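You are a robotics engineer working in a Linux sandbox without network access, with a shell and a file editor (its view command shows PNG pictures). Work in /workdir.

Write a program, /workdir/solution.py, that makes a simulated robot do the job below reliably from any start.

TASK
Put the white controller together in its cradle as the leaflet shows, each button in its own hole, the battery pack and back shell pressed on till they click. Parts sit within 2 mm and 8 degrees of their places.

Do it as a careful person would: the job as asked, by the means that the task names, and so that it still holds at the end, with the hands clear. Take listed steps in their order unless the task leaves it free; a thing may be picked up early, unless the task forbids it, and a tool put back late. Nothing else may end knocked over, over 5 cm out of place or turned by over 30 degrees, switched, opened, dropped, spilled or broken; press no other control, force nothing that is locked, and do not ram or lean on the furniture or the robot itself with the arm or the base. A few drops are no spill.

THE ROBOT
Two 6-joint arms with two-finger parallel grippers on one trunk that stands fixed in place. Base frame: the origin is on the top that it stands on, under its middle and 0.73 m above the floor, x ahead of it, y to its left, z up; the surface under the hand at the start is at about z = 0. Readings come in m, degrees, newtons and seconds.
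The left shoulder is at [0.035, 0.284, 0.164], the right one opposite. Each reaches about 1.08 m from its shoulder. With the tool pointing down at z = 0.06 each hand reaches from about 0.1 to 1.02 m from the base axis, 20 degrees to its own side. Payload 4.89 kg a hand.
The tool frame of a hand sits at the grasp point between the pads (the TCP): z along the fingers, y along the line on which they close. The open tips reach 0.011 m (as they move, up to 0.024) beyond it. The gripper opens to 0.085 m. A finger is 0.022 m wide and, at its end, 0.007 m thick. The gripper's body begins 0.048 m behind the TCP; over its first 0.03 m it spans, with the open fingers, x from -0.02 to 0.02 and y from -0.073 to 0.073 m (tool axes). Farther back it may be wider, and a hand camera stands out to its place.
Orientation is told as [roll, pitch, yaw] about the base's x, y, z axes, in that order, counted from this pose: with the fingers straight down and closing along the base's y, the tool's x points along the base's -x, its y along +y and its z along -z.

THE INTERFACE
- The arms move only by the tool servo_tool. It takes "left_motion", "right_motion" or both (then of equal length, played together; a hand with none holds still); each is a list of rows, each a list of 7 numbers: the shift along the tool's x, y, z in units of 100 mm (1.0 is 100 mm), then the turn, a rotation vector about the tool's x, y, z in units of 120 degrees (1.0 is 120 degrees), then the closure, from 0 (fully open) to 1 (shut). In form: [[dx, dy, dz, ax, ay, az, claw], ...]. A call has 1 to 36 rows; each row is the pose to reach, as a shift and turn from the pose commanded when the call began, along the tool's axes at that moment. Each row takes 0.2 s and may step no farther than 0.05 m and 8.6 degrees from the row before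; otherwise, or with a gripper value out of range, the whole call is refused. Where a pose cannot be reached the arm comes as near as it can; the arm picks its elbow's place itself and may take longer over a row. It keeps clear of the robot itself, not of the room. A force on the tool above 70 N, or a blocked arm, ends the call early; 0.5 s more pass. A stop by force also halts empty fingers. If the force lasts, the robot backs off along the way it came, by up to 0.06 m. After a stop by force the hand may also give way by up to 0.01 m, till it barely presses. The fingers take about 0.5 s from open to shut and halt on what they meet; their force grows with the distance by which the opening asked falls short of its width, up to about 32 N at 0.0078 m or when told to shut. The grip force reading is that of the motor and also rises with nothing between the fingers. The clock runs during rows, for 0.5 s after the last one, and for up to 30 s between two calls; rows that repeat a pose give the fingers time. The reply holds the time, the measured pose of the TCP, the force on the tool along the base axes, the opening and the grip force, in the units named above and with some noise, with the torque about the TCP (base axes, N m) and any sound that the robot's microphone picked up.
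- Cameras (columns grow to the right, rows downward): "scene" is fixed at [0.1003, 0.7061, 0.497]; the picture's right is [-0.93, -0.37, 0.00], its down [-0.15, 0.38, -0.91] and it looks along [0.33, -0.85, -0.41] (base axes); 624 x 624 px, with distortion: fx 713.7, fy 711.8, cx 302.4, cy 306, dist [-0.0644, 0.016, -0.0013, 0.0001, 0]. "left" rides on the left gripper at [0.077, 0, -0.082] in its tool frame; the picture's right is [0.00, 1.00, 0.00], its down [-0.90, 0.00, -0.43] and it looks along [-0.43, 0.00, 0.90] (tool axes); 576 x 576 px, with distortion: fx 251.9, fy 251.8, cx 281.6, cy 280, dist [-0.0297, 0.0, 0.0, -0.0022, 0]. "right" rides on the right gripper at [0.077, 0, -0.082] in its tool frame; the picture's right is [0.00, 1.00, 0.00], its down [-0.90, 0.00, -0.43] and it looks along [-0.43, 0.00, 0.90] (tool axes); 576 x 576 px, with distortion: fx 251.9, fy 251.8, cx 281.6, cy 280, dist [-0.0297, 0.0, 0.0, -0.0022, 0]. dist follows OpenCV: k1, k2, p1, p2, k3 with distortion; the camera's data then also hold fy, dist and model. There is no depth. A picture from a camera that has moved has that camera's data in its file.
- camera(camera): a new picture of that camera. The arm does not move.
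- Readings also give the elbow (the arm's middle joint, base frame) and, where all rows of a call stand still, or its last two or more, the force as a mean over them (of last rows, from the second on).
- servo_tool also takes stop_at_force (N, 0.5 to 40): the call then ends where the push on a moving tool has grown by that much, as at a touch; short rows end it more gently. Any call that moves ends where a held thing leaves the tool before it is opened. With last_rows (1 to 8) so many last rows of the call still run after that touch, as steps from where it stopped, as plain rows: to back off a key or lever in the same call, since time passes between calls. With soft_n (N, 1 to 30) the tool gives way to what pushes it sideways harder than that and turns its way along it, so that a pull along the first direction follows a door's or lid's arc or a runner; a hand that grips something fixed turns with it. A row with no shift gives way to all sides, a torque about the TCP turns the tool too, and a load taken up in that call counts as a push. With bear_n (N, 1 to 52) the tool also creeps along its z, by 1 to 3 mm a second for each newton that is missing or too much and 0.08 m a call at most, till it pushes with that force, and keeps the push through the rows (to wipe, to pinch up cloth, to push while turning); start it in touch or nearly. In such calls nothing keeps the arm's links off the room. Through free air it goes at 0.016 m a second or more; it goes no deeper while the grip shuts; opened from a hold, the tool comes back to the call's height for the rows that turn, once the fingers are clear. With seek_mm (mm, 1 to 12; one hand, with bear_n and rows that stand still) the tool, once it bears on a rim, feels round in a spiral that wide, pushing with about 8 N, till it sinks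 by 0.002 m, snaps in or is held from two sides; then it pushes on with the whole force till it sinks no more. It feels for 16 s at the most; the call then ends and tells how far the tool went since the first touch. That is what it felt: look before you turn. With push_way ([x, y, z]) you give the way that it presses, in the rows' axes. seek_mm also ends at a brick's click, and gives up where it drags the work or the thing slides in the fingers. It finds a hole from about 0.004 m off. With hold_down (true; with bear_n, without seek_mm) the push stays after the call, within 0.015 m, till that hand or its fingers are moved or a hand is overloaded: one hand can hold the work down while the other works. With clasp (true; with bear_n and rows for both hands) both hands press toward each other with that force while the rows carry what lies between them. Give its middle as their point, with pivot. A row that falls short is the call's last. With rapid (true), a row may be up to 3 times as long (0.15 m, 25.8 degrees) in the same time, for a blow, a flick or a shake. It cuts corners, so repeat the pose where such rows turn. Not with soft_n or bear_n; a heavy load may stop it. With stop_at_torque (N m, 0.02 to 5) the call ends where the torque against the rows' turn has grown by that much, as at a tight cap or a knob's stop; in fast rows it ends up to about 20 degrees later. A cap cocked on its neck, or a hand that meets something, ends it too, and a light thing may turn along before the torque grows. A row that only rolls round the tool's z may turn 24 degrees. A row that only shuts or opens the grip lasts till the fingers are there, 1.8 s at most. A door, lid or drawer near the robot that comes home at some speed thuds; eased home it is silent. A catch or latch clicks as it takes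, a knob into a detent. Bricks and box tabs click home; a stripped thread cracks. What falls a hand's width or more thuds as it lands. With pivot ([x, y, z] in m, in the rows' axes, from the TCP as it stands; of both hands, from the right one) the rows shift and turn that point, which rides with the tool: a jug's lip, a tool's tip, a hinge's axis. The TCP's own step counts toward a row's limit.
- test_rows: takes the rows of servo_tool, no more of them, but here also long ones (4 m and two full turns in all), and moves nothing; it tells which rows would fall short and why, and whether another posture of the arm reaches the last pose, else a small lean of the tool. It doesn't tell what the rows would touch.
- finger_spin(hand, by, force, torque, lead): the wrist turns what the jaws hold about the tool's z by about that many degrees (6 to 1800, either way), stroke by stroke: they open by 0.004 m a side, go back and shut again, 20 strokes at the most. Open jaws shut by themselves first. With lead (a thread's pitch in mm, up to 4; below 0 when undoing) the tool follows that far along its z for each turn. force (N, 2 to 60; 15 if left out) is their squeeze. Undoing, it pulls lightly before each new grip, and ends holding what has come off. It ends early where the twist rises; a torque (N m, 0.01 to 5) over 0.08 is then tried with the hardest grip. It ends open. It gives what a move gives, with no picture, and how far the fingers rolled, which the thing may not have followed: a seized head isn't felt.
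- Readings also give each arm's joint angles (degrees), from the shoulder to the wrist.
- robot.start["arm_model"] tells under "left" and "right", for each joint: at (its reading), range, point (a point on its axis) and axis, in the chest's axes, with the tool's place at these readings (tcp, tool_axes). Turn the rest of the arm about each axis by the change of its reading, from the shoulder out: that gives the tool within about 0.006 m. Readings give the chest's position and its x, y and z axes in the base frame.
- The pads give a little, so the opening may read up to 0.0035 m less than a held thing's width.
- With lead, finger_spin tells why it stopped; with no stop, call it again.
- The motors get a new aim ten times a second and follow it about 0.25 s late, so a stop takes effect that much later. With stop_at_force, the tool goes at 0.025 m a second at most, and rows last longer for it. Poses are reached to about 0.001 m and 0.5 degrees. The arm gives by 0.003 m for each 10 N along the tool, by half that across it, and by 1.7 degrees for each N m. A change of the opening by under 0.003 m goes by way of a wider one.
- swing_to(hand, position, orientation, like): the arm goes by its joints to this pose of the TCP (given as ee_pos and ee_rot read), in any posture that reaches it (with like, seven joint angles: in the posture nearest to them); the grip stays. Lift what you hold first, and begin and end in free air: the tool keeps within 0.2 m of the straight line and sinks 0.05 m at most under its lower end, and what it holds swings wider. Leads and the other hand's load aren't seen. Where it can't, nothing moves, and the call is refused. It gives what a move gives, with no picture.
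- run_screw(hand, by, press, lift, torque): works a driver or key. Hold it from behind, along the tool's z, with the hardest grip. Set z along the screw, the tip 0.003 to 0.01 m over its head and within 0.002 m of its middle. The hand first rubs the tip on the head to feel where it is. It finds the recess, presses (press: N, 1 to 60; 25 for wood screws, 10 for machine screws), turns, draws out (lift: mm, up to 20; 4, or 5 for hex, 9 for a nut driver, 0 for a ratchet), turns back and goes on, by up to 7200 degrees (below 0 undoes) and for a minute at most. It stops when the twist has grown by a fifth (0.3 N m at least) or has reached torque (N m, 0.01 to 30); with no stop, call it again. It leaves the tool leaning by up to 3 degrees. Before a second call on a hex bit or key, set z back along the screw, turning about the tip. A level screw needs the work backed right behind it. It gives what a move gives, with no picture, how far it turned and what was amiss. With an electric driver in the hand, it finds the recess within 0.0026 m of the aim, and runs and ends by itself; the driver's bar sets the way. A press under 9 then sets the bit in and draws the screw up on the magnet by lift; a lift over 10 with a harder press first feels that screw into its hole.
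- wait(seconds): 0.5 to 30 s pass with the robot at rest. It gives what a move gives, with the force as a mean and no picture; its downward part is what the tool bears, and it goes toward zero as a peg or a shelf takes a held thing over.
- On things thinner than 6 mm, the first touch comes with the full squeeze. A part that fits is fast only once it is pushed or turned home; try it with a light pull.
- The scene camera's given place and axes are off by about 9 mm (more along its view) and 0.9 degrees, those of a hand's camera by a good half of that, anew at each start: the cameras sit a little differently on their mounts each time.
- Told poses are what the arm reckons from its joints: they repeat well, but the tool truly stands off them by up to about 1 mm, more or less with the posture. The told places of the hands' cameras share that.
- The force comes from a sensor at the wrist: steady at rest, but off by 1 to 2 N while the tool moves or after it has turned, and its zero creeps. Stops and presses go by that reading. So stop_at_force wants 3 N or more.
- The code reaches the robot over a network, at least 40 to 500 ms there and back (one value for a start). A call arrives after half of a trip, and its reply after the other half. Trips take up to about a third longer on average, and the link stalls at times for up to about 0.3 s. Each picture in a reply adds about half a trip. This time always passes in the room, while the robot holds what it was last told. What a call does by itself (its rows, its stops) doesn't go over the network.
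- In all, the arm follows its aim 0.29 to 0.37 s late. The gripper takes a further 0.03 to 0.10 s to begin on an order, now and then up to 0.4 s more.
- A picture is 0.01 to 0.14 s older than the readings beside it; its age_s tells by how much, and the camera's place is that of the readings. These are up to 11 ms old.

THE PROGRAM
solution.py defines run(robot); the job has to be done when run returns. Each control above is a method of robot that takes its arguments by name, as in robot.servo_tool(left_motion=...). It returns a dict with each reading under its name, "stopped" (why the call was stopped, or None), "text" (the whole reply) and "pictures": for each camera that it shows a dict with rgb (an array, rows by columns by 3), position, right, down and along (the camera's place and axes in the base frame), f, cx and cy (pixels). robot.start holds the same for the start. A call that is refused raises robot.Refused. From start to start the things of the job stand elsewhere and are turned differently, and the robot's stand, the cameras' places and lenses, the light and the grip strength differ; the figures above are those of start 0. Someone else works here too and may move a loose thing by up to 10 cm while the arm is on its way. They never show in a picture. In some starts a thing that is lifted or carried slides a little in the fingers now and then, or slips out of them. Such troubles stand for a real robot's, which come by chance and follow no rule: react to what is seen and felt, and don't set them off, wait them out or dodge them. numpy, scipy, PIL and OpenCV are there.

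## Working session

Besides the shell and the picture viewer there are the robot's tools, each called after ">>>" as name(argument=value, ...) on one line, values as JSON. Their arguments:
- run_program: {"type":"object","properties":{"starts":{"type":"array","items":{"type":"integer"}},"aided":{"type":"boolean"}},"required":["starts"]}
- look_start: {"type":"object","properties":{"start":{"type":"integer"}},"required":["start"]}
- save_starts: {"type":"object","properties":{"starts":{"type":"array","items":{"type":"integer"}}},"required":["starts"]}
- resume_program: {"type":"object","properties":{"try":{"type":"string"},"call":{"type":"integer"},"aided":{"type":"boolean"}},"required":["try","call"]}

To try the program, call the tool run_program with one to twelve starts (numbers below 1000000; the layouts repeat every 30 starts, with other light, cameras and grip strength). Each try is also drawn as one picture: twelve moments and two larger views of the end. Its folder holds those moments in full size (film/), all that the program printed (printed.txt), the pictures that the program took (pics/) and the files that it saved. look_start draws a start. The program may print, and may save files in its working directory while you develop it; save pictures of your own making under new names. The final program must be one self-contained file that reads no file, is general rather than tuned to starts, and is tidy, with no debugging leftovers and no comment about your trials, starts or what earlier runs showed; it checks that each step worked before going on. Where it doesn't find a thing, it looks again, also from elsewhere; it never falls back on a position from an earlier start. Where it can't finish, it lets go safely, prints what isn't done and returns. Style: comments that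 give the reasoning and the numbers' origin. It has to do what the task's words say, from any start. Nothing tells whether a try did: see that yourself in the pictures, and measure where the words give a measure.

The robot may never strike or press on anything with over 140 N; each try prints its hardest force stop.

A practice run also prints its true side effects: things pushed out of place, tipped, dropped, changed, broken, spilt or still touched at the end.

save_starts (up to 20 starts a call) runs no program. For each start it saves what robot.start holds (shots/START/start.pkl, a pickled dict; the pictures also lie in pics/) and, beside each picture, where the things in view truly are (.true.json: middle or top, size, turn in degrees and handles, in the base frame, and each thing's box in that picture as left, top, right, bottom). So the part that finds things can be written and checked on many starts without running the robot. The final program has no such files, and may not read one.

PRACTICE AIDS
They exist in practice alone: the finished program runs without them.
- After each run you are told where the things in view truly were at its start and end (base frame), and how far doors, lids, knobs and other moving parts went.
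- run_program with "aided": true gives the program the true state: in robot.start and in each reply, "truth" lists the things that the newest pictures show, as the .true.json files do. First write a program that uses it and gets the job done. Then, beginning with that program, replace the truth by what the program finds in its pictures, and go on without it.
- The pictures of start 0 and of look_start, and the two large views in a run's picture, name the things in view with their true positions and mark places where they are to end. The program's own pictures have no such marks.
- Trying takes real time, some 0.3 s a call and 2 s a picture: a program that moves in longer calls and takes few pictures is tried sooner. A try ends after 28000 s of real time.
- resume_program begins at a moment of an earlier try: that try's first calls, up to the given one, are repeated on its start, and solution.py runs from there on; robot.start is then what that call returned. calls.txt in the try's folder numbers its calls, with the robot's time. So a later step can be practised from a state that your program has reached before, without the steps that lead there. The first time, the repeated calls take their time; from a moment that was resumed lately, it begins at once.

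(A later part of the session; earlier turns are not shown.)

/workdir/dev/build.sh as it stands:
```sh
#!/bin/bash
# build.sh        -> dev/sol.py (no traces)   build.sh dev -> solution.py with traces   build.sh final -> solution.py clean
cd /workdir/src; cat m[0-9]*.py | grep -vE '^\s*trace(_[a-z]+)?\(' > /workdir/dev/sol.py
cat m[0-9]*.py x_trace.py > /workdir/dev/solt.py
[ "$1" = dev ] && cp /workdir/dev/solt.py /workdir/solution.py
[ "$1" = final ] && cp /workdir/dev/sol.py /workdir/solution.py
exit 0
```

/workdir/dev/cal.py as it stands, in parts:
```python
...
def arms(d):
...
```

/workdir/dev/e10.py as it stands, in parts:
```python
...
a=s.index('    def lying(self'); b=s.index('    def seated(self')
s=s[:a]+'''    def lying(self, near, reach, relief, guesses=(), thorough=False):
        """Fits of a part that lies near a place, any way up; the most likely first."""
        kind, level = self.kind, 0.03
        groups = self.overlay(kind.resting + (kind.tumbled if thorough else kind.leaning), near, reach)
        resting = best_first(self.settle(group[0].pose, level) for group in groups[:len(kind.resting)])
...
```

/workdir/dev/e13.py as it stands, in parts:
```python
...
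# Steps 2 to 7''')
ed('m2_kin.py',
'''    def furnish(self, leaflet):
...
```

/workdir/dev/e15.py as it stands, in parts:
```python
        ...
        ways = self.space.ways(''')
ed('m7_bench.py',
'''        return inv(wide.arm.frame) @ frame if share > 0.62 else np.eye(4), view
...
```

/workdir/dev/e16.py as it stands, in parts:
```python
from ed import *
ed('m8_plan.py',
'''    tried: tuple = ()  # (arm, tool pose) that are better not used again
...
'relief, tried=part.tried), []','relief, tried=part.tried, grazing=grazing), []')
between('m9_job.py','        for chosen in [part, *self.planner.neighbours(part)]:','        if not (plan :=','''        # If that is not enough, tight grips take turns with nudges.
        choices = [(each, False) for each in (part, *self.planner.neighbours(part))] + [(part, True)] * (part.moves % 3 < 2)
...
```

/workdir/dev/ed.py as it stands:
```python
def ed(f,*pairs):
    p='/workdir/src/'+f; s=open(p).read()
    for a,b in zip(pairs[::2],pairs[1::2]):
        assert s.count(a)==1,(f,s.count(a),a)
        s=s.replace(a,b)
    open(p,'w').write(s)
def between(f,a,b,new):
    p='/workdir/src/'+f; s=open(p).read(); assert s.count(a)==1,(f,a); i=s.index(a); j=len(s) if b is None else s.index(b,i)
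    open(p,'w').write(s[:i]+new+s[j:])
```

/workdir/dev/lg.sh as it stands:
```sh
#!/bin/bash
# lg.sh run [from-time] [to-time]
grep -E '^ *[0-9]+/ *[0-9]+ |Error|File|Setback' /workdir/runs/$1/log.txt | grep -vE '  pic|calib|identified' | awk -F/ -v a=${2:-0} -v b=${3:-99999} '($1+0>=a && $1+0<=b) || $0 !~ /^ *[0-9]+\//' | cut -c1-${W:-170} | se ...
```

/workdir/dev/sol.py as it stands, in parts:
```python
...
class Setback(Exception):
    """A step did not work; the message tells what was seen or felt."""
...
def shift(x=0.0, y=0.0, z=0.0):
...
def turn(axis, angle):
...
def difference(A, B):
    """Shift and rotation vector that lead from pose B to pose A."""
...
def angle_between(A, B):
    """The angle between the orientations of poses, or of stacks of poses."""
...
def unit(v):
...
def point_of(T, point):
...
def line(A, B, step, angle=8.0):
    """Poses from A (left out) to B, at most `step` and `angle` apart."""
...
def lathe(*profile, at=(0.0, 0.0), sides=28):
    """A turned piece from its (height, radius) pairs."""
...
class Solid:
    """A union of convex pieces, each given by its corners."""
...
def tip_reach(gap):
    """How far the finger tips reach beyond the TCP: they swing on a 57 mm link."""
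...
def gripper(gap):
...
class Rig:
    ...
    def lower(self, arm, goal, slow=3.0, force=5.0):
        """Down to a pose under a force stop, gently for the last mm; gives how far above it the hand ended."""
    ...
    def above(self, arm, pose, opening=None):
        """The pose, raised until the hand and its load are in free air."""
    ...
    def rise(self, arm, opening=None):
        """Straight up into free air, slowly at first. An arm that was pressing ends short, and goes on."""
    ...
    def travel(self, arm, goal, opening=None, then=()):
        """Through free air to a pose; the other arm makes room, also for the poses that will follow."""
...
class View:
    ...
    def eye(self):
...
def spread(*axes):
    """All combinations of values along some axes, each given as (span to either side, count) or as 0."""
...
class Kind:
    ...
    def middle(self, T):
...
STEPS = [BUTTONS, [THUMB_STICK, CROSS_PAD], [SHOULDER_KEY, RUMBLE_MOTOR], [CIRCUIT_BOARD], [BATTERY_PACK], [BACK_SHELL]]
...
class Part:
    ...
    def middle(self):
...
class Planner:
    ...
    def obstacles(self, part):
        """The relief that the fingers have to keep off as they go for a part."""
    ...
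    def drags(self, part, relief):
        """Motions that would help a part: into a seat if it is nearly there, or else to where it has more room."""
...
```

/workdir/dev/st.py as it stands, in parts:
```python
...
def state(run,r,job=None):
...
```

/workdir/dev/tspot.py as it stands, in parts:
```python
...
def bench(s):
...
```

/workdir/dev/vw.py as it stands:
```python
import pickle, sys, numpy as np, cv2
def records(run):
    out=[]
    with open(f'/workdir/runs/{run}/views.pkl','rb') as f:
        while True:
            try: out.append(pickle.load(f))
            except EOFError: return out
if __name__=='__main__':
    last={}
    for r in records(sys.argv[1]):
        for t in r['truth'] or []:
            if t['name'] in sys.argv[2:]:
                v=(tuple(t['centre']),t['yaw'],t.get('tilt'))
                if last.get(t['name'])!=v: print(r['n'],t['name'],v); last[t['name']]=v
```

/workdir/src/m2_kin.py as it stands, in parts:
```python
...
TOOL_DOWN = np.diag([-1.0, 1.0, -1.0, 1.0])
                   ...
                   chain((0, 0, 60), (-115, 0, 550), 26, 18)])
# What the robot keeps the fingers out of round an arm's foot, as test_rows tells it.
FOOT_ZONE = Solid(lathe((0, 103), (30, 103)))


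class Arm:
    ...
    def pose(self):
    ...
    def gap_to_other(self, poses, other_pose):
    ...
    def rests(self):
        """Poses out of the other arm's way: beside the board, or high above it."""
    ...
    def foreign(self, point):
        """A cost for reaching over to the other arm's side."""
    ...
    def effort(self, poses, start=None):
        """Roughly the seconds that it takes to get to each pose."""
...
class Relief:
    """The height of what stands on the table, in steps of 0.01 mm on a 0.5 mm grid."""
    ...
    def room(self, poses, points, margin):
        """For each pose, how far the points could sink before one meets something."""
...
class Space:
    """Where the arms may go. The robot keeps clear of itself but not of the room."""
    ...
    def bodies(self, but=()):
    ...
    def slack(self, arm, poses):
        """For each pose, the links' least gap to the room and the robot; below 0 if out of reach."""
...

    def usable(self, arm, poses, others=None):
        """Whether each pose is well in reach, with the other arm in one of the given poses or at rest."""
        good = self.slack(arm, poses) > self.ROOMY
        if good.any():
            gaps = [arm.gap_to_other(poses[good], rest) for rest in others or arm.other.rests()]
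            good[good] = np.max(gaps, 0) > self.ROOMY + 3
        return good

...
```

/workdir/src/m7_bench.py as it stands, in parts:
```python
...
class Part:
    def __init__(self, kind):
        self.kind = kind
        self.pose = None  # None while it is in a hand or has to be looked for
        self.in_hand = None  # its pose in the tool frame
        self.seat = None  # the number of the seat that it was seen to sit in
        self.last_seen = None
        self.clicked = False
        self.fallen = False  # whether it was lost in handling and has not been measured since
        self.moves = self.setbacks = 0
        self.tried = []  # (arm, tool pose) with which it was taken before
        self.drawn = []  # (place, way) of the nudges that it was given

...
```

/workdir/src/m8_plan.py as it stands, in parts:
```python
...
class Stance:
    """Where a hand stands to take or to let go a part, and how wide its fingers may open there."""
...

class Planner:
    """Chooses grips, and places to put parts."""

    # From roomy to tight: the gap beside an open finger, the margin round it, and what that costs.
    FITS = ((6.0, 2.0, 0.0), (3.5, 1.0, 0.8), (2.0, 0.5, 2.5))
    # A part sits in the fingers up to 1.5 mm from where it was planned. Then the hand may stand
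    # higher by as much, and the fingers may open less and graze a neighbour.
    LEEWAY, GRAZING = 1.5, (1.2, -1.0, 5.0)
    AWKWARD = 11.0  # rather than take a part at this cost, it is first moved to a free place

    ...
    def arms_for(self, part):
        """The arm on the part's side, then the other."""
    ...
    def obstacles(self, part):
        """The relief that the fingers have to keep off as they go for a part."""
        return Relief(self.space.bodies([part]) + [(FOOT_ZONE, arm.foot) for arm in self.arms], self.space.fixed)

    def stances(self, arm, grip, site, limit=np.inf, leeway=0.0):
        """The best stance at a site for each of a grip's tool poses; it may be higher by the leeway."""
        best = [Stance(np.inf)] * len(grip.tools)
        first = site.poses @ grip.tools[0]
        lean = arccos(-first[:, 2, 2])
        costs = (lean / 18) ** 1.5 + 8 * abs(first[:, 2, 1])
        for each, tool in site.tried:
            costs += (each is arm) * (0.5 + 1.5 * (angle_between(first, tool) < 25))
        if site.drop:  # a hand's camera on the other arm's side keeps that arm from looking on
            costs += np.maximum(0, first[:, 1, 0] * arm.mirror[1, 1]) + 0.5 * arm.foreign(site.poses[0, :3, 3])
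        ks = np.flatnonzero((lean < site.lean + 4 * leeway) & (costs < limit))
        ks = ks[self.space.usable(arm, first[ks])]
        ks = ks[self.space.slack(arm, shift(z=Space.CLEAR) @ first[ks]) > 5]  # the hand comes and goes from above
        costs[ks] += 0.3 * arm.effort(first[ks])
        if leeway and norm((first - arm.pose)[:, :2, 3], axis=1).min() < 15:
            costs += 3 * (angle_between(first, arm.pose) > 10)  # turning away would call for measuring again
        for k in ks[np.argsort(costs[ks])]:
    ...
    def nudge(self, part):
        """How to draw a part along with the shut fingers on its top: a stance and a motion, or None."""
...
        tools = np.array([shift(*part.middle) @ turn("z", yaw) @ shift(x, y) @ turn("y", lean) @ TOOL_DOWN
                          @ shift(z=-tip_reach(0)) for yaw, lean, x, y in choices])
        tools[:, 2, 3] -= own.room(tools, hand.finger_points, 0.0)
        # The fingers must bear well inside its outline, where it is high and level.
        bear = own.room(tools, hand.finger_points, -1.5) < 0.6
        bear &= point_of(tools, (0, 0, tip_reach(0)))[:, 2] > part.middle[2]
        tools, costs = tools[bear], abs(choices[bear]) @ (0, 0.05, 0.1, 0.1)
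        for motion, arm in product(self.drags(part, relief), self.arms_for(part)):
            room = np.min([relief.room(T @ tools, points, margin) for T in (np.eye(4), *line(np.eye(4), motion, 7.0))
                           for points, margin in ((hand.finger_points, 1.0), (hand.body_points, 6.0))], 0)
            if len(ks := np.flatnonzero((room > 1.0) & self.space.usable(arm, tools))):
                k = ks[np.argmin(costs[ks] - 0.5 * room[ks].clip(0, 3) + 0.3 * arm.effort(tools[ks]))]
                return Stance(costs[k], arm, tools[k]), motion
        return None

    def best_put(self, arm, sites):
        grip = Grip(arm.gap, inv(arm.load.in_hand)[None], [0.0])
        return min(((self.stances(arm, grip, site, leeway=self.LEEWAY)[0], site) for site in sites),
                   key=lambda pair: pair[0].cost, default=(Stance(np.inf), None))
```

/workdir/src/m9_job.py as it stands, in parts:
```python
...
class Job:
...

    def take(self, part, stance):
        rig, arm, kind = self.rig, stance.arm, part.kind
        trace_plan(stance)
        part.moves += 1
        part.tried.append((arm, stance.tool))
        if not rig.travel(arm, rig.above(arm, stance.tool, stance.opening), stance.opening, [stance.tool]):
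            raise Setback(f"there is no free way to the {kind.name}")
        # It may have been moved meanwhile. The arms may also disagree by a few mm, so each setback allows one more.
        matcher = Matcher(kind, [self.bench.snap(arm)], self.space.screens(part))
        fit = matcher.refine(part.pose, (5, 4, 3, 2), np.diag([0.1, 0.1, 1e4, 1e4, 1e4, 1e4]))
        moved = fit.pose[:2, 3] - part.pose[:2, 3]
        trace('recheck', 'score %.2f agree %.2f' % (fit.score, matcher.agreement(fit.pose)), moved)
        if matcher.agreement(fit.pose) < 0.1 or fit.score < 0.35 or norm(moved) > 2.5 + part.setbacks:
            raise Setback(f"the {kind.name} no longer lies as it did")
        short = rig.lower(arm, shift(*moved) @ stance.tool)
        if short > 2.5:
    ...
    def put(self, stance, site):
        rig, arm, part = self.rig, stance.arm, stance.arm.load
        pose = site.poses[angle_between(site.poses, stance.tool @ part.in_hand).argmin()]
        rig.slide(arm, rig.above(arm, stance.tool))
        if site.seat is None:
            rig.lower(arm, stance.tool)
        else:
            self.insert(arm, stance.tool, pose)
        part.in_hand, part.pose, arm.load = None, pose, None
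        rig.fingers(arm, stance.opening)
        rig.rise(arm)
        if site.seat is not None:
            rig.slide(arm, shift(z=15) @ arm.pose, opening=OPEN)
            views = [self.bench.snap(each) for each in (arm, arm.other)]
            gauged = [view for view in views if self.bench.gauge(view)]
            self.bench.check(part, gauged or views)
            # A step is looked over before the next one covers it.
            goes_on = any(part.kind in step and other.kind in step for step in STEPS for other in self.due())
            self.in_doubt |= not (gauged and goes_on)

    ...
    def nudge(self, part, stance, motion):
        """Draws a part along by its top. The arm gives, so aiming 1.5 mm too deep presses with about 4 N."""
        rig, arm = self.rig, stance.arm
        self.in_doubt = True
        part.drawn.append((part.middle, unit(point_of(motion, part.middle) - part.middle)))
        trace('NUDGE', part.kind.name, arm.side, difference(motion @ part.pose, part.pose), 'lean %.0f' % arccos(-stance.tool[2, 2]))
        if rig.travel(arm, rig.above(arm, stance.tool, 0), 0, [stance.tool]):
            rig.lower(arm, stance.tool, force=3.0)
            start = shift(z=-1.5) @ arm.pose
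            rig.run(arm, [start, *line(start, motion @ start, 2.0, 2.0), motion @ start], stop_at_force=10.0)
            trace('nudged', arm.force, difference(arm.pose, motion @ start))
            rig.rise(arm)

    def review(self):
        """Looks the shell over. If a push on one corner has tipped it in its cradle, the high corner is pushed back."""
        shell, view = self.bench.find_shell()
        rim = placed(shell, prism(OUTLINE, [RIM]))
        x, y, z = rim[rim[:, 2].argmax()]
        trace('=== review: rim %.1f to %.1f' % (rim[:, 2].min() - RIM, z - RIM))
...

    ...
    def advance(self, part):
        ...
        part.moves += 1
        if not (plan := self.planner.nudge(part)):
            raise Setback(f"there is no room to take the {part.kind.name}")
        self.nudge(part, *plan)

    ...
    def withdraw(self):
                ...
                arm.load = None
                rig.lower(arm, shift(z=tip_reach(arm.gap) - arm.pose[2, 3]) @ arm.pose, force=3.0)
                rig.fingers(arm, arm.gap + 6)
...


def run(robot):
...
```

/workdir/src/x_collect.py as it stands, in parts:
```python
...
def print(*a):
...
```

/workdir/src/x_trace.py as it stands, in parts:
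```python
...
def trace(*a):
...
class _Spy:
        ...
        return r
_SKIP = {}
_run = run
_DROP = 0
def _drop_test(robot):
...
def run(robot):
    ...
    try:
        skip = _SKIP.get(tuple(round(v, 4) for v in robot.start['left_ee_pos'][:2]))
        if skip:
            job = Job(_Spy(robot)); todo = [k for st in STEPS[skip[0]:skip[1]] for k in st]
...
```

```bash
cd /workdir/dev && python3 - <<'EOF'
from ed import *
ed('m2_kin.py','''# What the robot keeps the fingers out of round an arm's foot, as test_rows tells it.
FOOT_ZONE = Solid(lathe((0, 103), (30, 103)))
''','')
ed('m8_plan.py','''        return Relief(self.space.bodies([part]) + [(FOOT_ZONE, arm.foot) for arm in self.arms], self.space.fixed)
''','''        # The robot keeps them 100 to 108 mm from the axis of a foot, depending on how they are turned.
        radius = min(100 + part.setbacks, 108)
        feet = [(Solid(lathe((0, radius), (35, radius))), arm.foot) for arm in self.arms]
        return Relief(self.space.bodies([part]) + feet, self.space.fixed)
''')
between('m9_job.py','''        if rig.travel(arm, rig.above(arm, stance.tool, 0), 0, [stance.tool]):
            rig.lower(arm, stance.tool, force=3.0)''','''    def review(self):''','''        self.approach(part, stance)
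        self.in_doubt = True
        part.drawn.append((part.middle, unit(point_of(motion, part.middle) - part.middle)))
        rig.lower(arm, stance.tool, force=3.0)
        start = shift(z=-1.5) @ arm.pose
        rig.run(arm, [start, *line(start, motion @ start, 2.0, 2.0), motion @ start], stop_at_force=10.0)
        trace('nudged', arm.force, difference(arm.pose, motion @ start))
        rig.rise(arm)

''')
ed('m9_job.py','''        rig, arm = self.rig, stance.arm
        self.in_doubt = True
        part.drawn.append((part.middle, unit(point_of(motion, part.middle) - part.middle)))
''','''        rig, arm = self.rig, stance.arm
''','''        if not rig.travel(arm, rig.above(arm, stance.tool, stance.opening), stance.opening, [stance.tool]):
            raise Setback(f"there is no free way to the {kind.name}")
''','''        self.approach(part, stance)
''','''    def take(self, part, stance):
''','''    def approach(self, part, stance):
        over = self.rig.above(stance.arm, stance.tool, stance.opening)
        if not self.rig.travel(stance.arm, over, stance.opening, [stance.tool]):
            raise Setback(f"there is no free way to the {part.kind.name}")

    def take(self, part, stance):
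''')
ed('x_trace.py','''        if skip:''','''        if _ONLY:
            STEPS[:] = [[k for st in STEPS for k in st if k.name in _ONLY]]; _run(_Spy(robot))
        elif skip:''','''_SKIP = {}
''','''_SKIP = {}
_ONLY = ['purple button']
''')
EOF
./build.sh dev; cd ..; python3 -c "import solution"; sed -n 150,260p runs/031_start113/calls.txt | awk '{printf "%s %d %s; ", $1,$2,substr($4,1,4)}'
```

```text
150 293 serv; 151 293 came; 152 293 came; 153 294 serv; 154 298 serv; 155 299 serv; 156 301 serv; 157 305 serv; 158 308 serv; 159 308 came; 160 314 serv; 161 316 serv; 162 316 came; 163 321 serv; 164 321 test; 165 325 serv; 166 325 came; 167 328 serv; 168 329 serv; 169 331 serv; 170 337 serv; 171 340 serv; 172 340 came; 173 341 came; 174 342 serv; 175 345 serv; 176 347 serv; 177 349 serv; 178 352 serv; 179 357 serv; 180 357 came; 181 359 serv; 182 359 came; 183 362 serv; 184 364 serv; 185 364 came; 186 367 serv; 187 368 serv; 188 370 serv; 189 376 serv; 190 377 serv; 191 377 test; 192 382 serv; 193 382 came; 194 382 came; 195 384 serv; 196 386 serv; 197 387 serv; 198 388 serv; 199 389 serv; 200 392 serv; 201 393 serv; 202 395 serv; 203 396 serv; 204 397 came; 205 397 came; 206 399 serv; 207 400 came; 208 400 test; 209 406 serv; 210 409 serv; 211 409 came; 212 411 test; 213 416 serv; 214 420 serv; 215 420 test; 216 422 serv; 217 425 serv; 218 425 came; 219 431 serv; 220 433 serv; 221 436 serv; 222 437 came; 223 440 serv; 224 440 came; 225 440 test; 226 446 serv; 227 449 serv; 228 449 came; 229 451 test; 230 456 serv; 231 460 serv; 232 460 test; 233 460 test; 234 460 test; 235 463 serv; 236 466 serv; 237 466 test; 238 466 test; 239 466 test; 240 469 serv; 241 469 test; 242 469 test; 243 469 test; 244 474 serv; 245 474 came; 246 477 serv; 247 479 serv; 248 479 came; 249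 482 serv; 250 482 came; 251 483 test; 252 489 serv; 253 492 serv; 254 493 came; 255 494 test; 256 500 serv; 257 504 serv; 258 504 test; 259 509 serv; 260 509 came; 
```

>>> resume_program(try="031_start113", call=468, aided=true)

```text
start 113: the program ran to its end; ended at 1381 s after 255 calls; force stops 0; side effects: none; picture: runs/034_start113/film.png
truly, at the start (base frame, m): orange button middle [0.458, 0.202, 0.006], turned -87.0 degrees; teal button middle [0.328, 0.282, 0.023], turned 139.0 degrees; purple button middle [0.133, 0.294, 0.009], turned 179.0 degrees; pink button middle [0.254, 0.187, 0.023], turned 82.0 degrees; thumb stick middle [0.126, 0.234, 0.014], turned 148.0 degrees; thumb stick middle [0.121, 0.07, 0.014], turned 162.0 degrees; cross pad middle [0.188, 0.322, 0.023], turned -156.0 degrees; rumble motor middle [0.429, 0.133, 0.023], turned 131.0 degrees; rumble motor middle [0.384, 0.325, 0.023], turned -157.0 degrees; shoulder key middle [0.125, 0.14, 0.006], turned 120.0 degrees; shoulder key middle [0.214, -0.063, 0.02], turned 31.0 degrees; circuit board middle [0.397, 0.035, 0.029], turned -90.0 degrees; battery pack middle [0.376, -0.064, 0.019], turned -15.0 degrees; back shell middle [0.344, -0.238, 0.026], turned 81.0 degrees; controller leaflet middle [0.58, 0.035, 0.133], turned -90.0 degrees; front shell middle [0.266, 0.035, 0.041], turned -90.0 degrees
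truly, at the end (base frame, m): orange button middle [0.304, 0.082, 0.036], turned -40.0 degrees; teal button middle [0.29, 0.095, 0.036], turned 72.0 degrees; purple button middle [0.162, 0.397, 0.006], turned 150.0 degrees; pink button middle [0.278, 0.082, 0.036], turned 74.0 degrees; thumb stick middle [0.126, 0.234, 0.014], turned 148.0 degrees; thumb stick middle [0.121, 0.07, 0.014], turned 162.0 degrees; cross pad middle [0.188, 0.322, 0.023], turned -157.0 degrees; rumble motor middle [0.429, 0.133, 0.023], turned 131.0 degrees; rumble motor middle [0.384, 0.325, 0.023], turned -157.0 degrees; shoulder key middle [0.125, 0.14, 0.006], turned 120.0 degrees; shoulder key middle [0.214, -0.063, 0.02], turned 31.0 degrees; circuit board middle [0.397, 0.035, 0.029], turned -90.0 degrees; battery pack middle [0.376, -0.064, 0.019], turned -15.0 degrees; back shell middle [0.344, -0.238, 0.026], turned 81.0 degrees; front shell middle [0.267, 0.036, 0.041], turned -89.0 degrees; green work board middle [0.305, 0.035, 0.019], turned -90.0 degrees
Setback: there is no room to take the purple button.
Setback: there is no room to take the purple button.
Setback: there is no room to take the purple button.
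Setback: there is no room to take the purple button.
Setback: there is no room to take the purple button.
Setback: there is no room to take the purple button.
Setback: there is no room to take the purple button.
Setback: there is no room to take the purple button.
Setback: there is no room to take the purple button.
Setback: there is no room to take the purple button.
Setback: there is no room to take the purple button.
Setback: there is no room to take the purple button.
Setback: there is no room to take the purple button.
Stopped: there is no room to take the purple button.
Not in place: purple button
```

```bash
cd /workdir; W=170 dev/lg.sh 034_start113 | head -50
```

```text
 912/ 893 === advance purple button
 924/ 910 measured 2 score 0.83 rival 0.48 agree 0.76 purple button [-119.8 352.3 8.8] tilt 0 yaw -85 TRUE err [ 0.3 0.3 -0.7] tilt 0 yaw 177.0
 924/ 910 JUDGE purple button None [346.03 0. ]
 924/ 912 NUDGE purple button left [14. 0. 0. 0. 0. 0.] lean 46
 937/ 926 stopped left force r12 [-0.5 -0.2 0. ]
 937/ 926 lower [-0.26 0.55 1.76 -0.05 -0.19 -0.05] [-0.5 -0.2 0. ]
 940/ 928 nudged [-0.5 -0.1 -0.1] [ 0.2 -0.01 0.1 0. 0. 0. ]
 949/ 939 gauged left 0.91 [ 0.27 -0.2 0.13]
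 949/ 939 === review: rim -0.2 to -0.1
 954/ 945 gauged left 0.94 [ 0. -0.34 -0.47]
 954/ 945 === advance purple button
 967/ 959 measured 2 score 0.93 rival 0.53 agree 0.92 purple button [-120.5 352.5 8.9] tilt 0 yaw -91 TRUE err [-0.4 0.6 -0.6] tilt 0 yaw 177.0
 967/ 959 JUDGE purple button None [346.49 0. ]
 967/ 961 NUDGE purple button left [ 7. -12.12 0. 0. 0. 0. ] lean 46
 981/ 976 stopped left force r13 [-0.1 0.6 0.1]
 981/ 976 lower [ 0.19 0.12 1.28 0.09 0.08 -0.12] [-0.1 0.6 0.1]
 984/ 979 nudged [ 0. 0.1 -0.1] [0.52 0.01 0.4 0. 0. 0. ]
 989/ 986 gauged left 0.91 [ 0.16 -0.31 0.09]
 989/ 986 === review: rim -0.2 to 0.1
 991/ 990 gauged left 0.94 [ 0.2 -0.18 -0.4 ]
 991/ 990 === advance purple button
1004/1004 measured 2 score 0.93 rival 0.56 agree 0.93 purple button [-120.6 352.6 8.3] tilt 0 yaw -113 TRUE err [-0.6 -0.3 -1.2] tilt 0 yaw 177.0
1004/1004 JUDGE purple button None [346.7 0. ]
1004/1006 NUDGE purple button right [ 7. 12.12 0. 0. 0. 0. ] lean 23
1024/1024 lower [ 0.28 0.57 0.29 0.3 -0.29 -0.06] [-0.1 0.6 -1. ]
1027/1028 nudged [ 0.2 -0.4 0.3] [ 0.32 -0.8 -0.3 -0.09 0.02 0.04]
1038/1044 gauged left 0.91 [ 0.1 -0.34 0.08]
1038/1044 === review: rim -0.1 to -0.0
1044/1051 gauged left 0.95 [ 0.21 -0.15 -0.3 ]
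1044/1051 === advance purple button
1056/1068 measured 2 score 0.88 rival 0.54 agree 0.94 purple button [-113.2 362.6 6.4] tilt 81 yaw -39 TRUE err [-0.3 -0.2 -0.1] tilt 81 yaw 150.0
1056/1068 JUDGE purple button None [353.42 81. ]
1056/1073 !!! SETBACK there is no room to take the purple button
1065/1082 gauged left 0.95 [-0. 0.34 -0.16]
1065/1082 === review: rim 0.0 to 0.3
1070/1089 gauged left 0.91 [0.01 0.16 0.05]
1070/1089 === advance purple button
1080/1103 measured 2 score 0.88 rival 0.50 agree 0.79 purple button [-113.6 362.7 5.7] tilt 81 yaw -39 TRUE err [-0.6 -0.1 -0.8] tilt 81 yaw 150.0
1080/1103 JUDGE purple button None [353.7 81. ]
1080/1107 !!! SETBACK there is no room to take the purple button
1087/1115 gauged left 0.95 [-0.13 0.53 -0.04]
1087/1115 === review: rim -0.1 to 0.1
1092/1121 gauged left 0.91 [ 0.36 -0.25 -0.15]
1092/1121 === advance purple button
1102/1134 measured 2 score 0.83 rival 0.55 agree 0.86 purple button [-113.6 362.6 5.9] tilt 81 yaw -40 TRUE err [-0.7 -0.3 -0.6] tilt 81 yaw 150.0
1102/1134 JUDGE purple button None [353.56 81. ]
1102/1138 !!! SETBACK there is no room to take the purple button
1110/1147 gauged left 0.94 [-0.06 0.2 -0.2 ]
1110/1147 === review: rim 0.1 to 0.3
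1114/1153 gauged left 0.91 [ 0.37 -0.05 0.02]
```

```bash
cd /workdir/dev && cat > ft3.py <<'EOF'
from st import *
STEPS[:]=[[k for st in STEPS for k in st if k.name=='purple button']]
run='034_start113'; R=records(run); job=state(run,R[-1]); rig=job.rig; sp=job.space; self=job.planner
part=job.bench.parts[0]; print(part.middle, part.pose[:3,2], norm(point_of(inv(rig.arms[0].foot),part.middle)[:2]))
relief, own, hand = self.obstacles(part), Relief([(part.kind.solid, part.pose)]), gripper(0)
choices = spread((165, 12), (46, 5), (12, 7), (9, 7))
tools = np.array([shift(*part.middle) @ turn("z", yaw) @ shift(x, y) @ turn("y", lean) @ TOOL_DOWN @ shift(z=-tip_reach(0)) for yaw, lean, x, y in choices])
tools[:, 2, 3] -= own.room(tools, hand.finger_points, 0.0)
bear = own.room(tools, hand.finger_points, -1.5) < 0.6
bear &= point_of(tools, (0, 0, tip_reach(0)))[:, 2] > part.middle[2]
tools,choices=tools[bear],choices[bear]; print(len(tools))
f=relief.room(tools,hand.finger_points,1.0)>1; b=relief.room(tools,hand.body_points,6.0)>1; print(f.sum(),(f&b).sum())
for T,c,bb in zip(tools[f],choices[f],b[f]):
    print(c,bb,[(int(sp.slack(a,T[None])[0]),int(np.nan_to_num(max(a.gap_to_other(T[None],r)[0] for r in a.other.rests())))) for a in rig.arms])
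print([m[:2,3] for m in self.drags(part,relief)])
EOF
python3 ft3.py | head -70
```

```text
[-112.95  362.72    5.88] [0.62 0.77 0.16] 104.56004662149867
1175
26 26
[-165.  -23.  -12.   -6.] True [(-3, 297), (43, 14)]
[-165.  -23.  -12.    0.] True [(-2, 301), (46, 14)]
[-165.    0.  -12.   -3.] True [(-99, 0), (21, -11)]
[-165.    0.  -12.    0.] True [(-99, 0), (23, -10)]
[-165.    0.  -12.    3.] True [(-99, 0), (24, -9)]
[-165.    0.  -12.    6.] True [(-99, 0), (26, -7)]
[-135.  -23.  -12.    6.] True [(-27, 252), (-99, 0)]
[-45.   0.   8.   9.] True [(-99, 0), (24, -39)]
[-45.  23.   8.   9.] True [(-3, 412), (68, -16)]
[-15.   0.  12.  -3.] True [(-99, 0), (27, -67)]
[-15.   0.  12.   0.] True [(-99, 0), (26, -67)]
[-15.   0.  12.   3.] True [(-99, 0), (25, -67)]
[-15.   0.  12.   6.] True [(-99, 0), (24, -66)]
[-15.   0.  12.   9.] True [(-99, 0), (23, -66)]
[15.  0. 12. -6.] True [(-99, 0), (26, -45)]
[15.  0. 12. -3.] True [(-99, 0), (25, -47)]
[15.  0. 12.  0.] True [(-99, 0), (23, -49)]
[15. 23. 12.  0.] True [(-62, 301), (46, -19)]
[105. -23.  -8.  -9.] True [(-14, 420), (63, -12)]
[135.   0.  -8.  -9.] True [(-99, 0), (24, -9)]
[165.   0. -12.  -9.] True [(-99, 0), (23, -8)]
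[165.   0. -12.  -6.] True [(-99, 0), (24, -8)]
[165.   0. -12.  -3.] True [(-99, 0), (25, -9)]
[165.   0. -12.   0.] True [(-99, 0), (26, -9)]
[165.   0. -12.   3.] True [(-99, 0), (27, -9)]
[165.   0.  -8.  -3.] True [(-99, 0), (23, -13)]
[array([14.,  0.]), array([12.12, -7.  ]), array([  7.  , -12.12]), array([12.12,  7.  ]), array([ -0., -14.])]
```

```bash
cd /workdir/dev && python3 - <<'EOF'
from ed import *
ed('m2_kin.py','''    def usable(self, arm, poses, others=None):''','''    def usable(self, arm, poses, others=None, spare=ROOMY):''',
'''        good = self.slack(arm, poses) > self.ROOMY
''','''        good = self.slack(arm, poses) > spare
''','''np.max(gaps, 0) > self.ROOMY + 3''','''np.max(gaps, 0) > spare + 3''')
ed('m8_plan.py','''        for motion, arm in product(self.drags(part, relief), self.arms_for(part)):
''','''        spare = max(0.0, Space.ROOMY - part.setbacks)  # this is the last resort, so the arm may get ever tighter
        for motion, arm in product(self.drags(part, relief), self.arms_for(part)):
''','''self.space.usable(arm, tools))):''','''self.space.usable(arm, tools, spare=spare))):''')
ed('m9_job.py','''rig.lower(arm, stance.tool, force=3.0)''','''rig.lower(arm, stance.tool)''',
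'''- arm.pose[2, 3]) @ arm.pose, force=3.0)''','''- arm.pose[2, 3]) @ arm.pose)''')
ed('x_trace.py','''; _run(_Spy(robot))
        elif skip''','''; Job.SETBACKS = 6; _run(_Spy(robot))
        elif skip''')
EOF
./build.sh dev; cd ..; python3 -c "import solution"
```

```text
(no output)
```

>>> resume_program(try="031_start113", call=468, aided=true)

```text
start 113: the program ran to its end; ended at 1331 s after 321 calls; force stops 0; side effects: none; picture: runs/035_start113/film.png
truly, at the start (base frame, m): orange button middle [0.458, 0.202, 0.006], turned -87.0 degrees; teal button middle [0.328, 0.282, 0.023], turned 139.0 degrees; purple button middle [0.133, 0.294, 0.009], turned 179.0 degrees; pink button middle [0.254, 0.187, 0.023], turned 82.0 degrees; thumb stick middle [0.126, 0.234, 0.014], turned 148.0 degrees; thumb stick middle [0.121, 0.07, 0.014], turned 162.0 degrees; cross pad middle [0.188, 0.322, 0.023], turned -156.0 degrees; rumble motor middle [0.429, 0.133, 0.023], turned 131.0 degrees; rumble motor middle [0.384, 0.325, 0.023], turned -157.0 degrees; shoulder key middle [0.125, 0.14, 0.006], turned 120.0 degrees; shoulder key middle [0.214, -0.063, 0.02], turned 31.0 degrees; circuit board middle [0.397, 0.035, 0.029], turned -90.0 degrees; battery pack middle [0.376, -0.064, 0.019], turned -15.0 degrees; back shell middle [0.344, -0.238, 0.026], turned 81.0 degrees; controller leaflet middle [0.58, 0.035, 0.133], turned -90.0 degrees; front shell middle [0.266, 0.035, 0.041], turned -90.0 degrees
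truly, at the end (base frame, m): orange button middle [0.304, 0.082, 0.036], turned -40.0 degrees; teal button middle [0.29, 0.095, 0.036], turned 72.0 degrees; purple button middle [0.157, 0.386, 0.006], turned 178.0 degrees; pink button middle [0.278, 0.082, 0.036], turned 74.0 degrees; thumb stick middle [0.126, 0.234, 0.014], turned 148.0 degrees; thumb stick middle [0.121, 0.07, 0.014], turned 162.0 degrees; cross pad middle [0.188, 0.322, 0.023], turned -157.0 degrees; rumble motor middle [0.429, 0.133, 0.023], turned 131.0 degrees; rumble motor middle [0.384, 0.325, 0.023], turned -157.0 degrees; shoulder key middle [0.125, 0.14, 0.006], turned 120.0 degrees; shoulder key middle [0.214, -0.063, 0.02], turned 31.0 degrees; circuit board middle [0.397, 0.035, 0.029], turned -90.0 degrees; battery pack middle [0.376, -0.064, 0.019], turned -15.0 degrees; back shell middle [0.344, -0.238, 0.026], turned 81.0 degrees; front shell middle [0.267, 0.036, 0.041], turned -89.0 degrees; green work board middle [0.305, 0.035, 0.019], turned -90.0 degrees
Setback: there is no free way to the purple button.
Setback: there is no free way to the purple button.
Setback: there is no free way to the purple button.
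Setback: there is no free way to the purple button.
Setback: there is no free way to the purple button.
Setback: there is no free way to the purple button.
Setback: there is no room to take the purple button.
Stopped: there is no room to take the purple button.
Not in place: purple button
```

```bash
cd /workdir; W=170 dev/lg.sh 035_start113 | grep -vE 'gauged|review|JUDGE' | head -50
```

```text
 911/ 77 === advance purple button
 920/ 86 measured 2 score 0.95 rival 0.59 agree 0.92 purple button [-119.4 352.4 9.2] tilt 0 yaw -97 TRUE err [0.6 0.4 0. ] tilt 0 yaw 177.0
 920/ 88 NUDGE purple button left [12.12 -7. 0. 0. 0. 0. ] lean 46
 935/ 98 lower [ 0.62 0.14 0.04 0.29 0.03 -0.06] [0.2 0.5 1.7]
 938/ 100 nudged [-0.3 0.1 -0.3] [-0.93 0.03 -0.3 -0.03 -0.1 -0.1 ]
 952/ 112 === advance purple button
 964/ 123 measured 2 score 0.92 rival 0.54 agree 0.92 purple button [-120.2 352.4 8.9] tilt 0 yaw -92 TRUE err [-0.2 0.4 -0.3] tilt 0 yaw 177.0
 964/ 124 NUDGE purple button right [12.12 7. 0. 0. 0. 0. ] lean 23
 985/ 136 lower [ 0.03 0.65 -0.01 -0.09 0.02 -0.26] [ 0. 0.5 -0.3]
 988/ 139 nudged [ 0. 0.4 -0.2] [ 0.56 -0.46 -0.1 0. 0. 0. ]
1004/ 155 === advance purple button
1017/ 171 measured 2 score 0.90 rival 0.54 agree 0.93 purple button [-107.6 357.8 6.8] tilt 90 yaw -67 TRUE err [ 0.3 -0. 0.6] tilt 90 yaw 114.0
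1017/ 172 NUDGE purple button left [14. 0. 0. 0. 0. 0.] lean 46
1017/ 174 test_rows: ['left_motion'] left hand would fall short: row 5 (row 5: the arm would meet the robot's body; short by 0.043 m and 0.0 degrees; no clear posture r
1017/ 174 test_rows: ['left_motion'] left hand would fall short: row 16 (row 16: the arm would meet the robot's body; short by 0.043 m and 1.0 degrees; no clear posture
1017/ 174 test_rows: ['left_motion'] left hand would fall short: row 20 (row 20: the arm would meet the robot's body; short by 0.043 m and 0.0 degrees; no clear posture
1021/ 177 test_rows: ['left_motion'] left hand would fall short: row 5 (row 5: the arm would meet the robot's body; short by 0.043 m and 0.0 degrees; no clear posture r
1021/ 177 test_rows: ['left_motion'] left hand would fall short: row 14, 16 (row 14: the arm would meet the robot's body; short by 0.003 m and 1.0 degrees; no clear pos
1021/ 178 test_rows: ['left_motion'] left hand would fall short: row 20 (row 20: the arm would meet the robot's body; short by 0.043 m and 0.0 degrees; no clear posture
1024/ 181 test_rows: ['left_motion'] left hand would fall short: row 5 (row 5: the arm would meet the robot's body; short by 0.043 m and 0.0 degrees; no clear posture r
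1024/ 182 test_rows: ['left_motion'] left hand would fall short: row 14, 16 (row 14: the arm would meet the robot's body; short by 0.003 m and 1.0 degrees; no clear pos
1024/ 182 test_rows: ['left_motion'] left hand would fall short: row 20 (row 20: the arm would meet the robot's body; short by 0.043 m and 0.0 degrees; no clear posture
1027/ 185 test_rows: ['left_motion'] left hand would fall short: row 5 (row 5: the arm would meet the robot's body; short by 0.043 m and 0.0 degrees; no clear posture r
1027/ 185 test_rows: ['left_motion'] left hand would fall short: row 14, 16 (row 14: the arm would meet the robot's body; short by 0.003 m and 1.0 degrees; no clear pos
1027/ 185 test_rows: ['left_motion'] left hand would fall short: row 20 (row 20: the arm would meet the robot's body; short by 0.043 m and 0.0 degrees; no clear posture
1027/ 185 !!! SETBACK there is no free way to the purple button
1035/ 197 === advance purple button
1044/ 211 measured 2 score 0.86 rival 0.54 agree 0.75 purple button [-108.1 357.5 6.6] tilt 90 yaw -66 TRUE err [-0.2 -0.4 0.3] tilt 90 yaw 114.0
1044/ 212 NUDGE purple button left [14. 0. 0. 0. 0. 0.] lean 46
1044/ 214 test_rows: ['left_motion'] left hand would fall short: row 10 (row 10: the arm would meet the robot's body; short by 0.043 m and 1.0 degrees; no clear posture
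1044/ 215 test_rows: ['left_motion'] left hand would fall short: row 15, 17 (row 15: the arm would meet the robot's body; short by 0.003 m and 1.0 degrees; no clear pos
1044/ 215 test_rows: ['left_motion'] left hand would fall short: row 21 (row 21: the arm would meet the robot's body; short by 0.043 m and 0.0 degrees; no clear posture
1049/ 219 test_rows: ['left_motion'] left hand would fall short: row 10 (row 10: the arm would meet the robot's body; short by 0.043 m and 1.0 degrees; no clear posture
1049/ 219 test_rows: ['left_motion'] left hand would fall short: row 15, 17 (row 15: the arm would meet the robot's body; short by 0.003 m and 1.0 degrees; no clear pos
1049/ 219 test_rows: ['left_motion'] left hand would fall short: row 21 (row 21: the arm would meet the robot's body; short by 0.044 m and 0.0 degrees; no clear posture
1052/ 222 test_rows: ['left_motion'] left hand would fall short: row 10 (row 10: the arm would meet the robot's body; short by 0.043 m and 1.0 degrees; no clear posture
1052/ 223 test_rows: ['left_motion'] left hand would fall short: row 15, 17 (row 15: the arm would meet the robot's body; short by 0.003 m and 1.0 degrees; no clear pos
1052/ 223 test_rows: ['left_motion'] left hand would fall short: row 21 (row 21: the arm would meet the robot's body; short by 0.044 m and 0.0 degrees; no clear posture
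1055/ 226 test_rows: ['left_motion'] left hand would fall short: row 10 (row 10: the arm would meet the robot's body; short by 0.043 m and 1.0 degrees; no clear posture
1055/ 226 test_rows: ['left_motion'] left hand would fall short: row 15, 17 (row 15: the arm would meet the robot's body; short by 0.003 m and 1.0 degrees; no clear pos
1055/ 227 test_rows: ['left_motion'] left hand would fall short: row 21 (row 21: the arm would meet the robot's body; short by 0.043 m and 0.0 degrees; no clear posture
1055/ 227 !!! SETBACK there is no free way to the purple button
1061/ 235 === advance purple button
1068/ 247 measured 2 score 0.92 rival 0.59 agree 0.95 purple button [-108.2 357.6 6.3] tilt 90 yaw -66 TRUE err [-0.3 -0.2 0.1] tilt 90 yaw 114.0
1068/ 249 NUDGE purple button left [14. 0. 0. 0. 0. 0.] lean 46
1068/ 250 test_rows: ['left_motion'] left hand would fall short: row 5 (row 5: the arm would meet the robot's body; short by 0.043 m and 0.0 degrees; no clear posture r
1068/ 251 test_rows: ['left_motion'] left hand would fall short: row 17 (row 17: the arm would meet the robot's body; short by 0.043 m and 0.0 degrees; no clear posture
1068/ 251 test_rows: ['left_motion'] left hand would fall short: row 21 (row 21: the arm would meet the robot's body; short by 0.043 m and 0.0 degrees; no clear posture
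1074/ 255 test_rows: ['left_motion'] left hand would fall short: row 5 (row 5: the arm would meet the robot's body; short by 0.043 m and 0.0 degrees; no clear posture r
1074/ 255 test_rows: ['left_motion'] left hand would fall short: row 18 (row 18: the arm would meet the robot's body; short by 0.043 m and 0.0 degrees; no clear posture
```

```bash
cd /workdir && W=150 dev/lg.sh 035_start113 1100 1400 | grep -vE 'gauged|review|JUDGE|test_rows|advance' | head -50; grep -m1 test_rows runs/035_start113/log.txt
```

```text
1109/ 301 !!! SETBACK there is no free way to the purple button
1126/ 325 measured 2 score 0.88 rival 0.61 agree 0.95 purple button [-108.4 357.8 6.3] tilt 90 yaw -67 TRUE err [-0.5 -0.1 0.1] tilt 90 yaw 114.0
1126/ 326 NUDGE purple button left [14. 0. 0. 0. 0. 0.] lean 46
1142/ 343 lower [ 0.2 0.45 0.03 0.13 0.04 -0.02] [0.4 0.3 1.3]
1144/ 344 stopped left force r4 [ 2.5 -0.6 3.9]
1144/ 344 nudged [ 2.5 -0.6 3.9] [-13. 0.08 1.4 -0.1 0.39 0. ]
1171/ 381 measured 2 score 0.89 rival 0.63 agree 0.93 purple button [-108.2 357.8 6.3] tilt 90 yaw -67 TRUE err [-0.4 0. 0.1] tilt 90 yaw 114.0
1171/ 383 NUDGE purple button left [ 7. -12.12 0. 0. 0. 0. ] lean 46
1179/ 390 lower [ 0.6 0.47 -0.15 -0.36 0.01 -0.02] [-0.6 -0.4 0.7]
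1180/ 392 stopped left force r6 [ 1.1 -1.7 4.8]
1180/ 392 nudged [ 1.1 -1.7 4.8] [-4.76 8.39 1.6 -0.03 0.1 0. ]
1200/ 418 measured 2 score 0.86 rival 0.52 agree 0.79 purple button [-108.1 357.7 6.4] tilt 90 yaw -66 TRUE err [-0.2 -0.2 0.2] tilt 90 yaw 114.0
1200/ 419 NUDGE purple button left [ 7. 12.12 0. 0. 0. 0. ] lean 46
1208/ 426 lower [ 0.33 0.29 0.15 -0.02 -0.21 0.1 ] [0. 0.7 1.3]
1211/ 429 nudged [-1.4 -2.7 5.3] [-0.33 -0.83 1.2 -0.19 0.16 0.14]
1230/ 455 measured 2 score 0.86 rival 0.52 agree 0.78 purple button [-108.4 357.7 6.2] tilt 90 yaw -66 TRUE err [-0.5 -0.1 -0. ] tilt 90 yaw 114.0
1230/ 456 NUDGE purple button left [ -7. -12.12 0. 0. 0. 0. ] lean 46
1238/ 464 stopped left force r15 [0.2 0.1 0.6]
1238/ 464 lower [ 0.06 0.52 0.64 0.14 -0.27 -0.15] [0.2 0.1 0.6]
1241/ 468 nudged [1.5 1.5 3.5] [0.22 0.13 1. 0.07 0.02 0.03]
1261/ 493 measured 2 score 0.90 rival 0.56 agree 0.86 purple button [-118. 352.2 6. ] tilt 81 yaw -92 TRUE err [ 0. 0.2 -0.2] tilt 81 yaw 178.0
1261/ 494 NUDGE purple button left [ 0. -14. 0. 0. 0. 0.] lean 46
1272/ 506 !!! SETBACK there is no free way to the purple button
1284/ 525 measured 2 score 0.90 rival 0.63 agree 0.96 purple button [-117.8 352.2 6.1] tilt 81 yaw -92 TRUE err [ 0.1 0.2 -0.1] tilt 81 yaw 178.0
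1284/ 526 NUDGE purple button left [ 0. -14. 0. 0. 0. 0.] lean 46
1294/ 538 !!! SETBACK there is no free way to the purple button
1315/ 564 measured 2 score 0.86 rival 0.54 agree 1.00 purple button [-118.1 352.1 5.4] tilt 81 yaw -92 TRUE err [-0.1 0.1 -0.8] tilt 81 yaw 178.0
1315/ 566 !!! SETBACK there is no room to take the purple button
1330/ 580 END PEAK MB 531 cpu 48
1017/ 174   test_rows: ['left_motion'] left hand would fall short: row 5 (row 5: the arm would meet the robot's body; short by 0.043 m and 0.0 degrees; no clear posture reaches the last pose from here; it does with the tool turned by [10.0, 3.0, -11.0] degrees about the base axes)
```

```bash
cd /workdir/dev && python3 - <<'EOF'
from ed import *
ed('m8_plan.py','''(46, 5)''','''(24, 3)''','''        costs = (lean / 18) ** 1.5 + 8 * abs(first[:, 2, 1])
        for each, tool in site.tried:
            costs += (each is arm) * (0.5 + 1.5 * (angle_between(first, tool) < 25))
''','''        costs = (lean / 18) ** 1.5 + 8 * abs(first[:, 2, 1]) + repetition(site.tried, arm, first)
''','''class Planner:
''','''def repetition(tried, arm, tools):
    """A cost for using an arm again, and more so in the same way."""
    return sum((each is arm) * (0.5 + 1.5 * (angle_between(tools, tool) < 25)) for each, tool in tried)


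class Planner:
''')
between('m8_plan.py','''        spare = max(0.0, Space.ROOMY''','''    def best_put''','''        spare = max(0.0, Space.ROOMY - part.setbacks)  # this is the last resort, so the arms may get ever tighter
        costs = [np.where(self.space.usable(arm, tools, spare=spare), costs + 0.3 * arm.effort(tools), np.inf)
                 + arm.foreign(part.middle) + repetition(part.tried, arm, tools) for arm in self.arms]
        for motion in self.drags(part, relief):
            room = np.min([relief.room(T @ tools, points, margin) for T in (np.eye(4), *line(np.eye(4), motion, 7.0))
                           for points, margin in ((hand.finger_points, 1.0), (hand.body_points, 6.0))], 0)
            totals = np.where(room > 1.0, costs - 0.5 * room.clip(0, 3), np.inf)
            if np.isfinite(totals).any():
                side, k = np.unravel_index(totals.argmin(), totals.shape)
                return Stance(totals[side, k], self.arms[side], tools[k]), motion
        return None

''')
ed('m9_job.py','''        part.moves += 1
        part.tried.append((arm, stance.tool))
''','','''    def approach(self, part, stance):
''','''    def approach(self, part, stance):
        part.moves += 1
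        part.tried.append((stance.arm, stance.tool))
''','''        part.moves += 1
        if not (plan := self.planner.nudge(part)):
            raise''','''        if not (plan := self.planner.nudge(part)):
            part.moves += 1
            raise''')
ed('m7_bench.py','with which it was taken before','with which it was approached before')
EOF
./build.sh dev; cd ..; python3 -c "import solution"; cd dev; python3 fs2.py 2,1 6,0; python3 wo.py | tail -12
```

```text
purple button 90
                -90            -70            -50            -15              0             15
 102              -              -              -              -  nud r l24 +13              -
 106              -  nud r l24 +13  nud r l24 +13  nud r l24 +13  nud r l24 +13              -
 110      take l 99  nud r l24 +13      take r 98     take r 100  nud r l24 +13  nud r l24 +13
 116     take l 100     take r 101  nud r l24 +11  nud r l24 +13      take l 99     take l 107
 122     take l 101     take l 114     take l 104     take l 109     take l 109     take l 104
 130     take l 116     take r 106     take l 110     take l 115     take l 124     take l 111
 140     take l 121     take l 119     take r 112     take l 118     take r 128     take l 133
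max nudge time 0.8
cross pad 0
                -90            -70            -50            -15              0             15
 102              -              -  nud r l24 +13  nud r l24 +13  nud r l24 +13              -
 106              -  nud r l24 +13  nud r l24 +13  nud r l24 +13  nud r l24 +13  nud r l24 +13
 110     take l 100      take l 99      take r 99     take r 102      take r 99      take l 99
 116     take l 102     take l 102     take r 105     take r 106     take r 105     take r 105
 122     take l 107     take l 107     take r 108     take r 109     take r 108     take r 107
 130     take l 113     take r 114     take r 114     take r 115     take r 113     take r 113
 140     take l 120     take r 127     take r 115     take r 123     take r 123     take r 119
max nudge time 1.4
battery pack [ 19.99 -25.81  19.08] 180 under 1.00 no grip; nudge None
shoulder key [10.52 69.87 18.45] 90 under 0.99 no grip; nudge None
battery pack [ 36.97 -91.36  19.07] 0 under 0.07 [-1.55 -5.8   1.  ] 0.41
battery pack [ 40.79 103.23  19.07] 0 under 0.01 [5.2 3.  1. ] 0.38
battery pack [19.74 27.57 19.07] 0 under 0.99 no grip; nudge None
teal button [ 26.56 -75.43  20.04] 81 under 0.62 no grip; nudge None
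battery pack [ 9.66 70.78 19.07] 0 under 0.64 no grip; nudge None
battery pack [43.08 52.98 19.07] 0 under 0.54 [32.84  8.8   1.  ] 0.52
cross pad [14.4  86.86 23.  ] 0 under 0.11 [ 6.   10.39  1.  ] 0.73
circuit board [  -7.58 -103.96   19.5 ] 0 under 0.21 [ -0. -46.   1.] 0.41
battery pack [ 6.9  45.92 19.07] 0 under 1.00 no grip; nudge None
shoulder key [ 21.71 -59.69  20.35] 180 under 1.00 no grip; nudge None
```

>>> resume_program(try="031_start113", call=468, aided=true)

```text
start 113: the program ran to its end; ended at 1298 s after 215 calls; force stops 0; side effects: none; picture: runs/036_start113/film.png
truly, at the start (base frame, m): orange button middle [0.458, 0.202, 0.006], turned -87.0 degrees; teal button middle [0.328, 0.282, 0.023], turned 139.0 degrees; purple button middle [0.133, 0.294, 0.009], turned 179.0 degrees; pink button middle [0.254, 0.187, 0.023], turned 82.0 degrees; thumb stick middle [0.126, 0.234, 0.014], turned 148.0 degrees; thumb stick middle [0.121, 0.07, 0.014], turned 162.0 degrees; cross pad middle [0.188, 0.322, 0.023], turned -156.0 degrees; rumble motor middle [0.429, 0.133, 0.023], turned 131.0 degrees; rumble motor middle [0.384, 0.325, 0.023], turned -157.0 degrees; shoulder key middle [0.125, 0.14, 0.006], turned 120.0 degrees; shoulder key middle [0.214, -0.063, 0.02], turned 31.0 degrees; circuit board middle [0.397, 0.035, 0.029], turned -90.0 degrees; battery pack middle [0.376, -0.064, 0.019], turned -15.0 degrees; back shell middle [0.344, -0.238, 0.026], turned 81.0 degrees; controller leaflet middle [0.58, 0.035, 0.133], turned -90.0 degrees; front shell middle [0.266, 0.035, 0.041], turned -90.0 degrees
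truly, at the end (base frame, m): orange button middle [0.304, 0.082, 0.036], turned -40.0 degrees; teal button middle [0.29, 0.095, 0.036], turned 72.0 degrees; purple button middle [0.156, 0.375, 0.006], turned -177.0 degrees; pink button middle [0.278, 0.082, 0.036], turned 74.0 degrees; thumb stick middle [0.126, 0.234, 0.014], turned 148.0 degrees; thumb stick middle [0.121, 0.07, 0.014], turned 162.0 degrees; cross pad middle [0.188, 0.322, 0.023], turned -157.0 degrees; rumble motor middle [0.429, 0.133, 0.023], turned 131.0 degrees; rumble motor middle [0.384, 0.325, 0.023], turned -157.0 degrees; shoulder key middle [0.125, 0.14, 0.006], turned 120.0 degrees; shoulder key middle [0.214, -0.063, 0.02], turned 31.0 degrees; circuit board middle [0.397, 0.035, 0.029], turned -90.0 degrees; battery pack middle [0.376, -0.064, 0.019], turned -15.0 degrees; back shell middle [0.344, -0.238, 0.026], turned 81.0 degrees; front shell middle [0.267, 0.036, 0.041], turned -89.0 degrees; green work board middle [0.305, 0.035, 0.019], turned -90.0 degrees
Setback: there is no room to take the purple button.
Setback: there is no room to take the purple button.
Setback: there is no room to take the purple button.
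Setback: there is no room to take the purple button.
Setback: there is no room to take the purple button.
Setback: there is no room to take the purple button.
Setback: there is no room to take the purple button.
Stopped: there is no room to take the purple button.
Not in place: purple button
```

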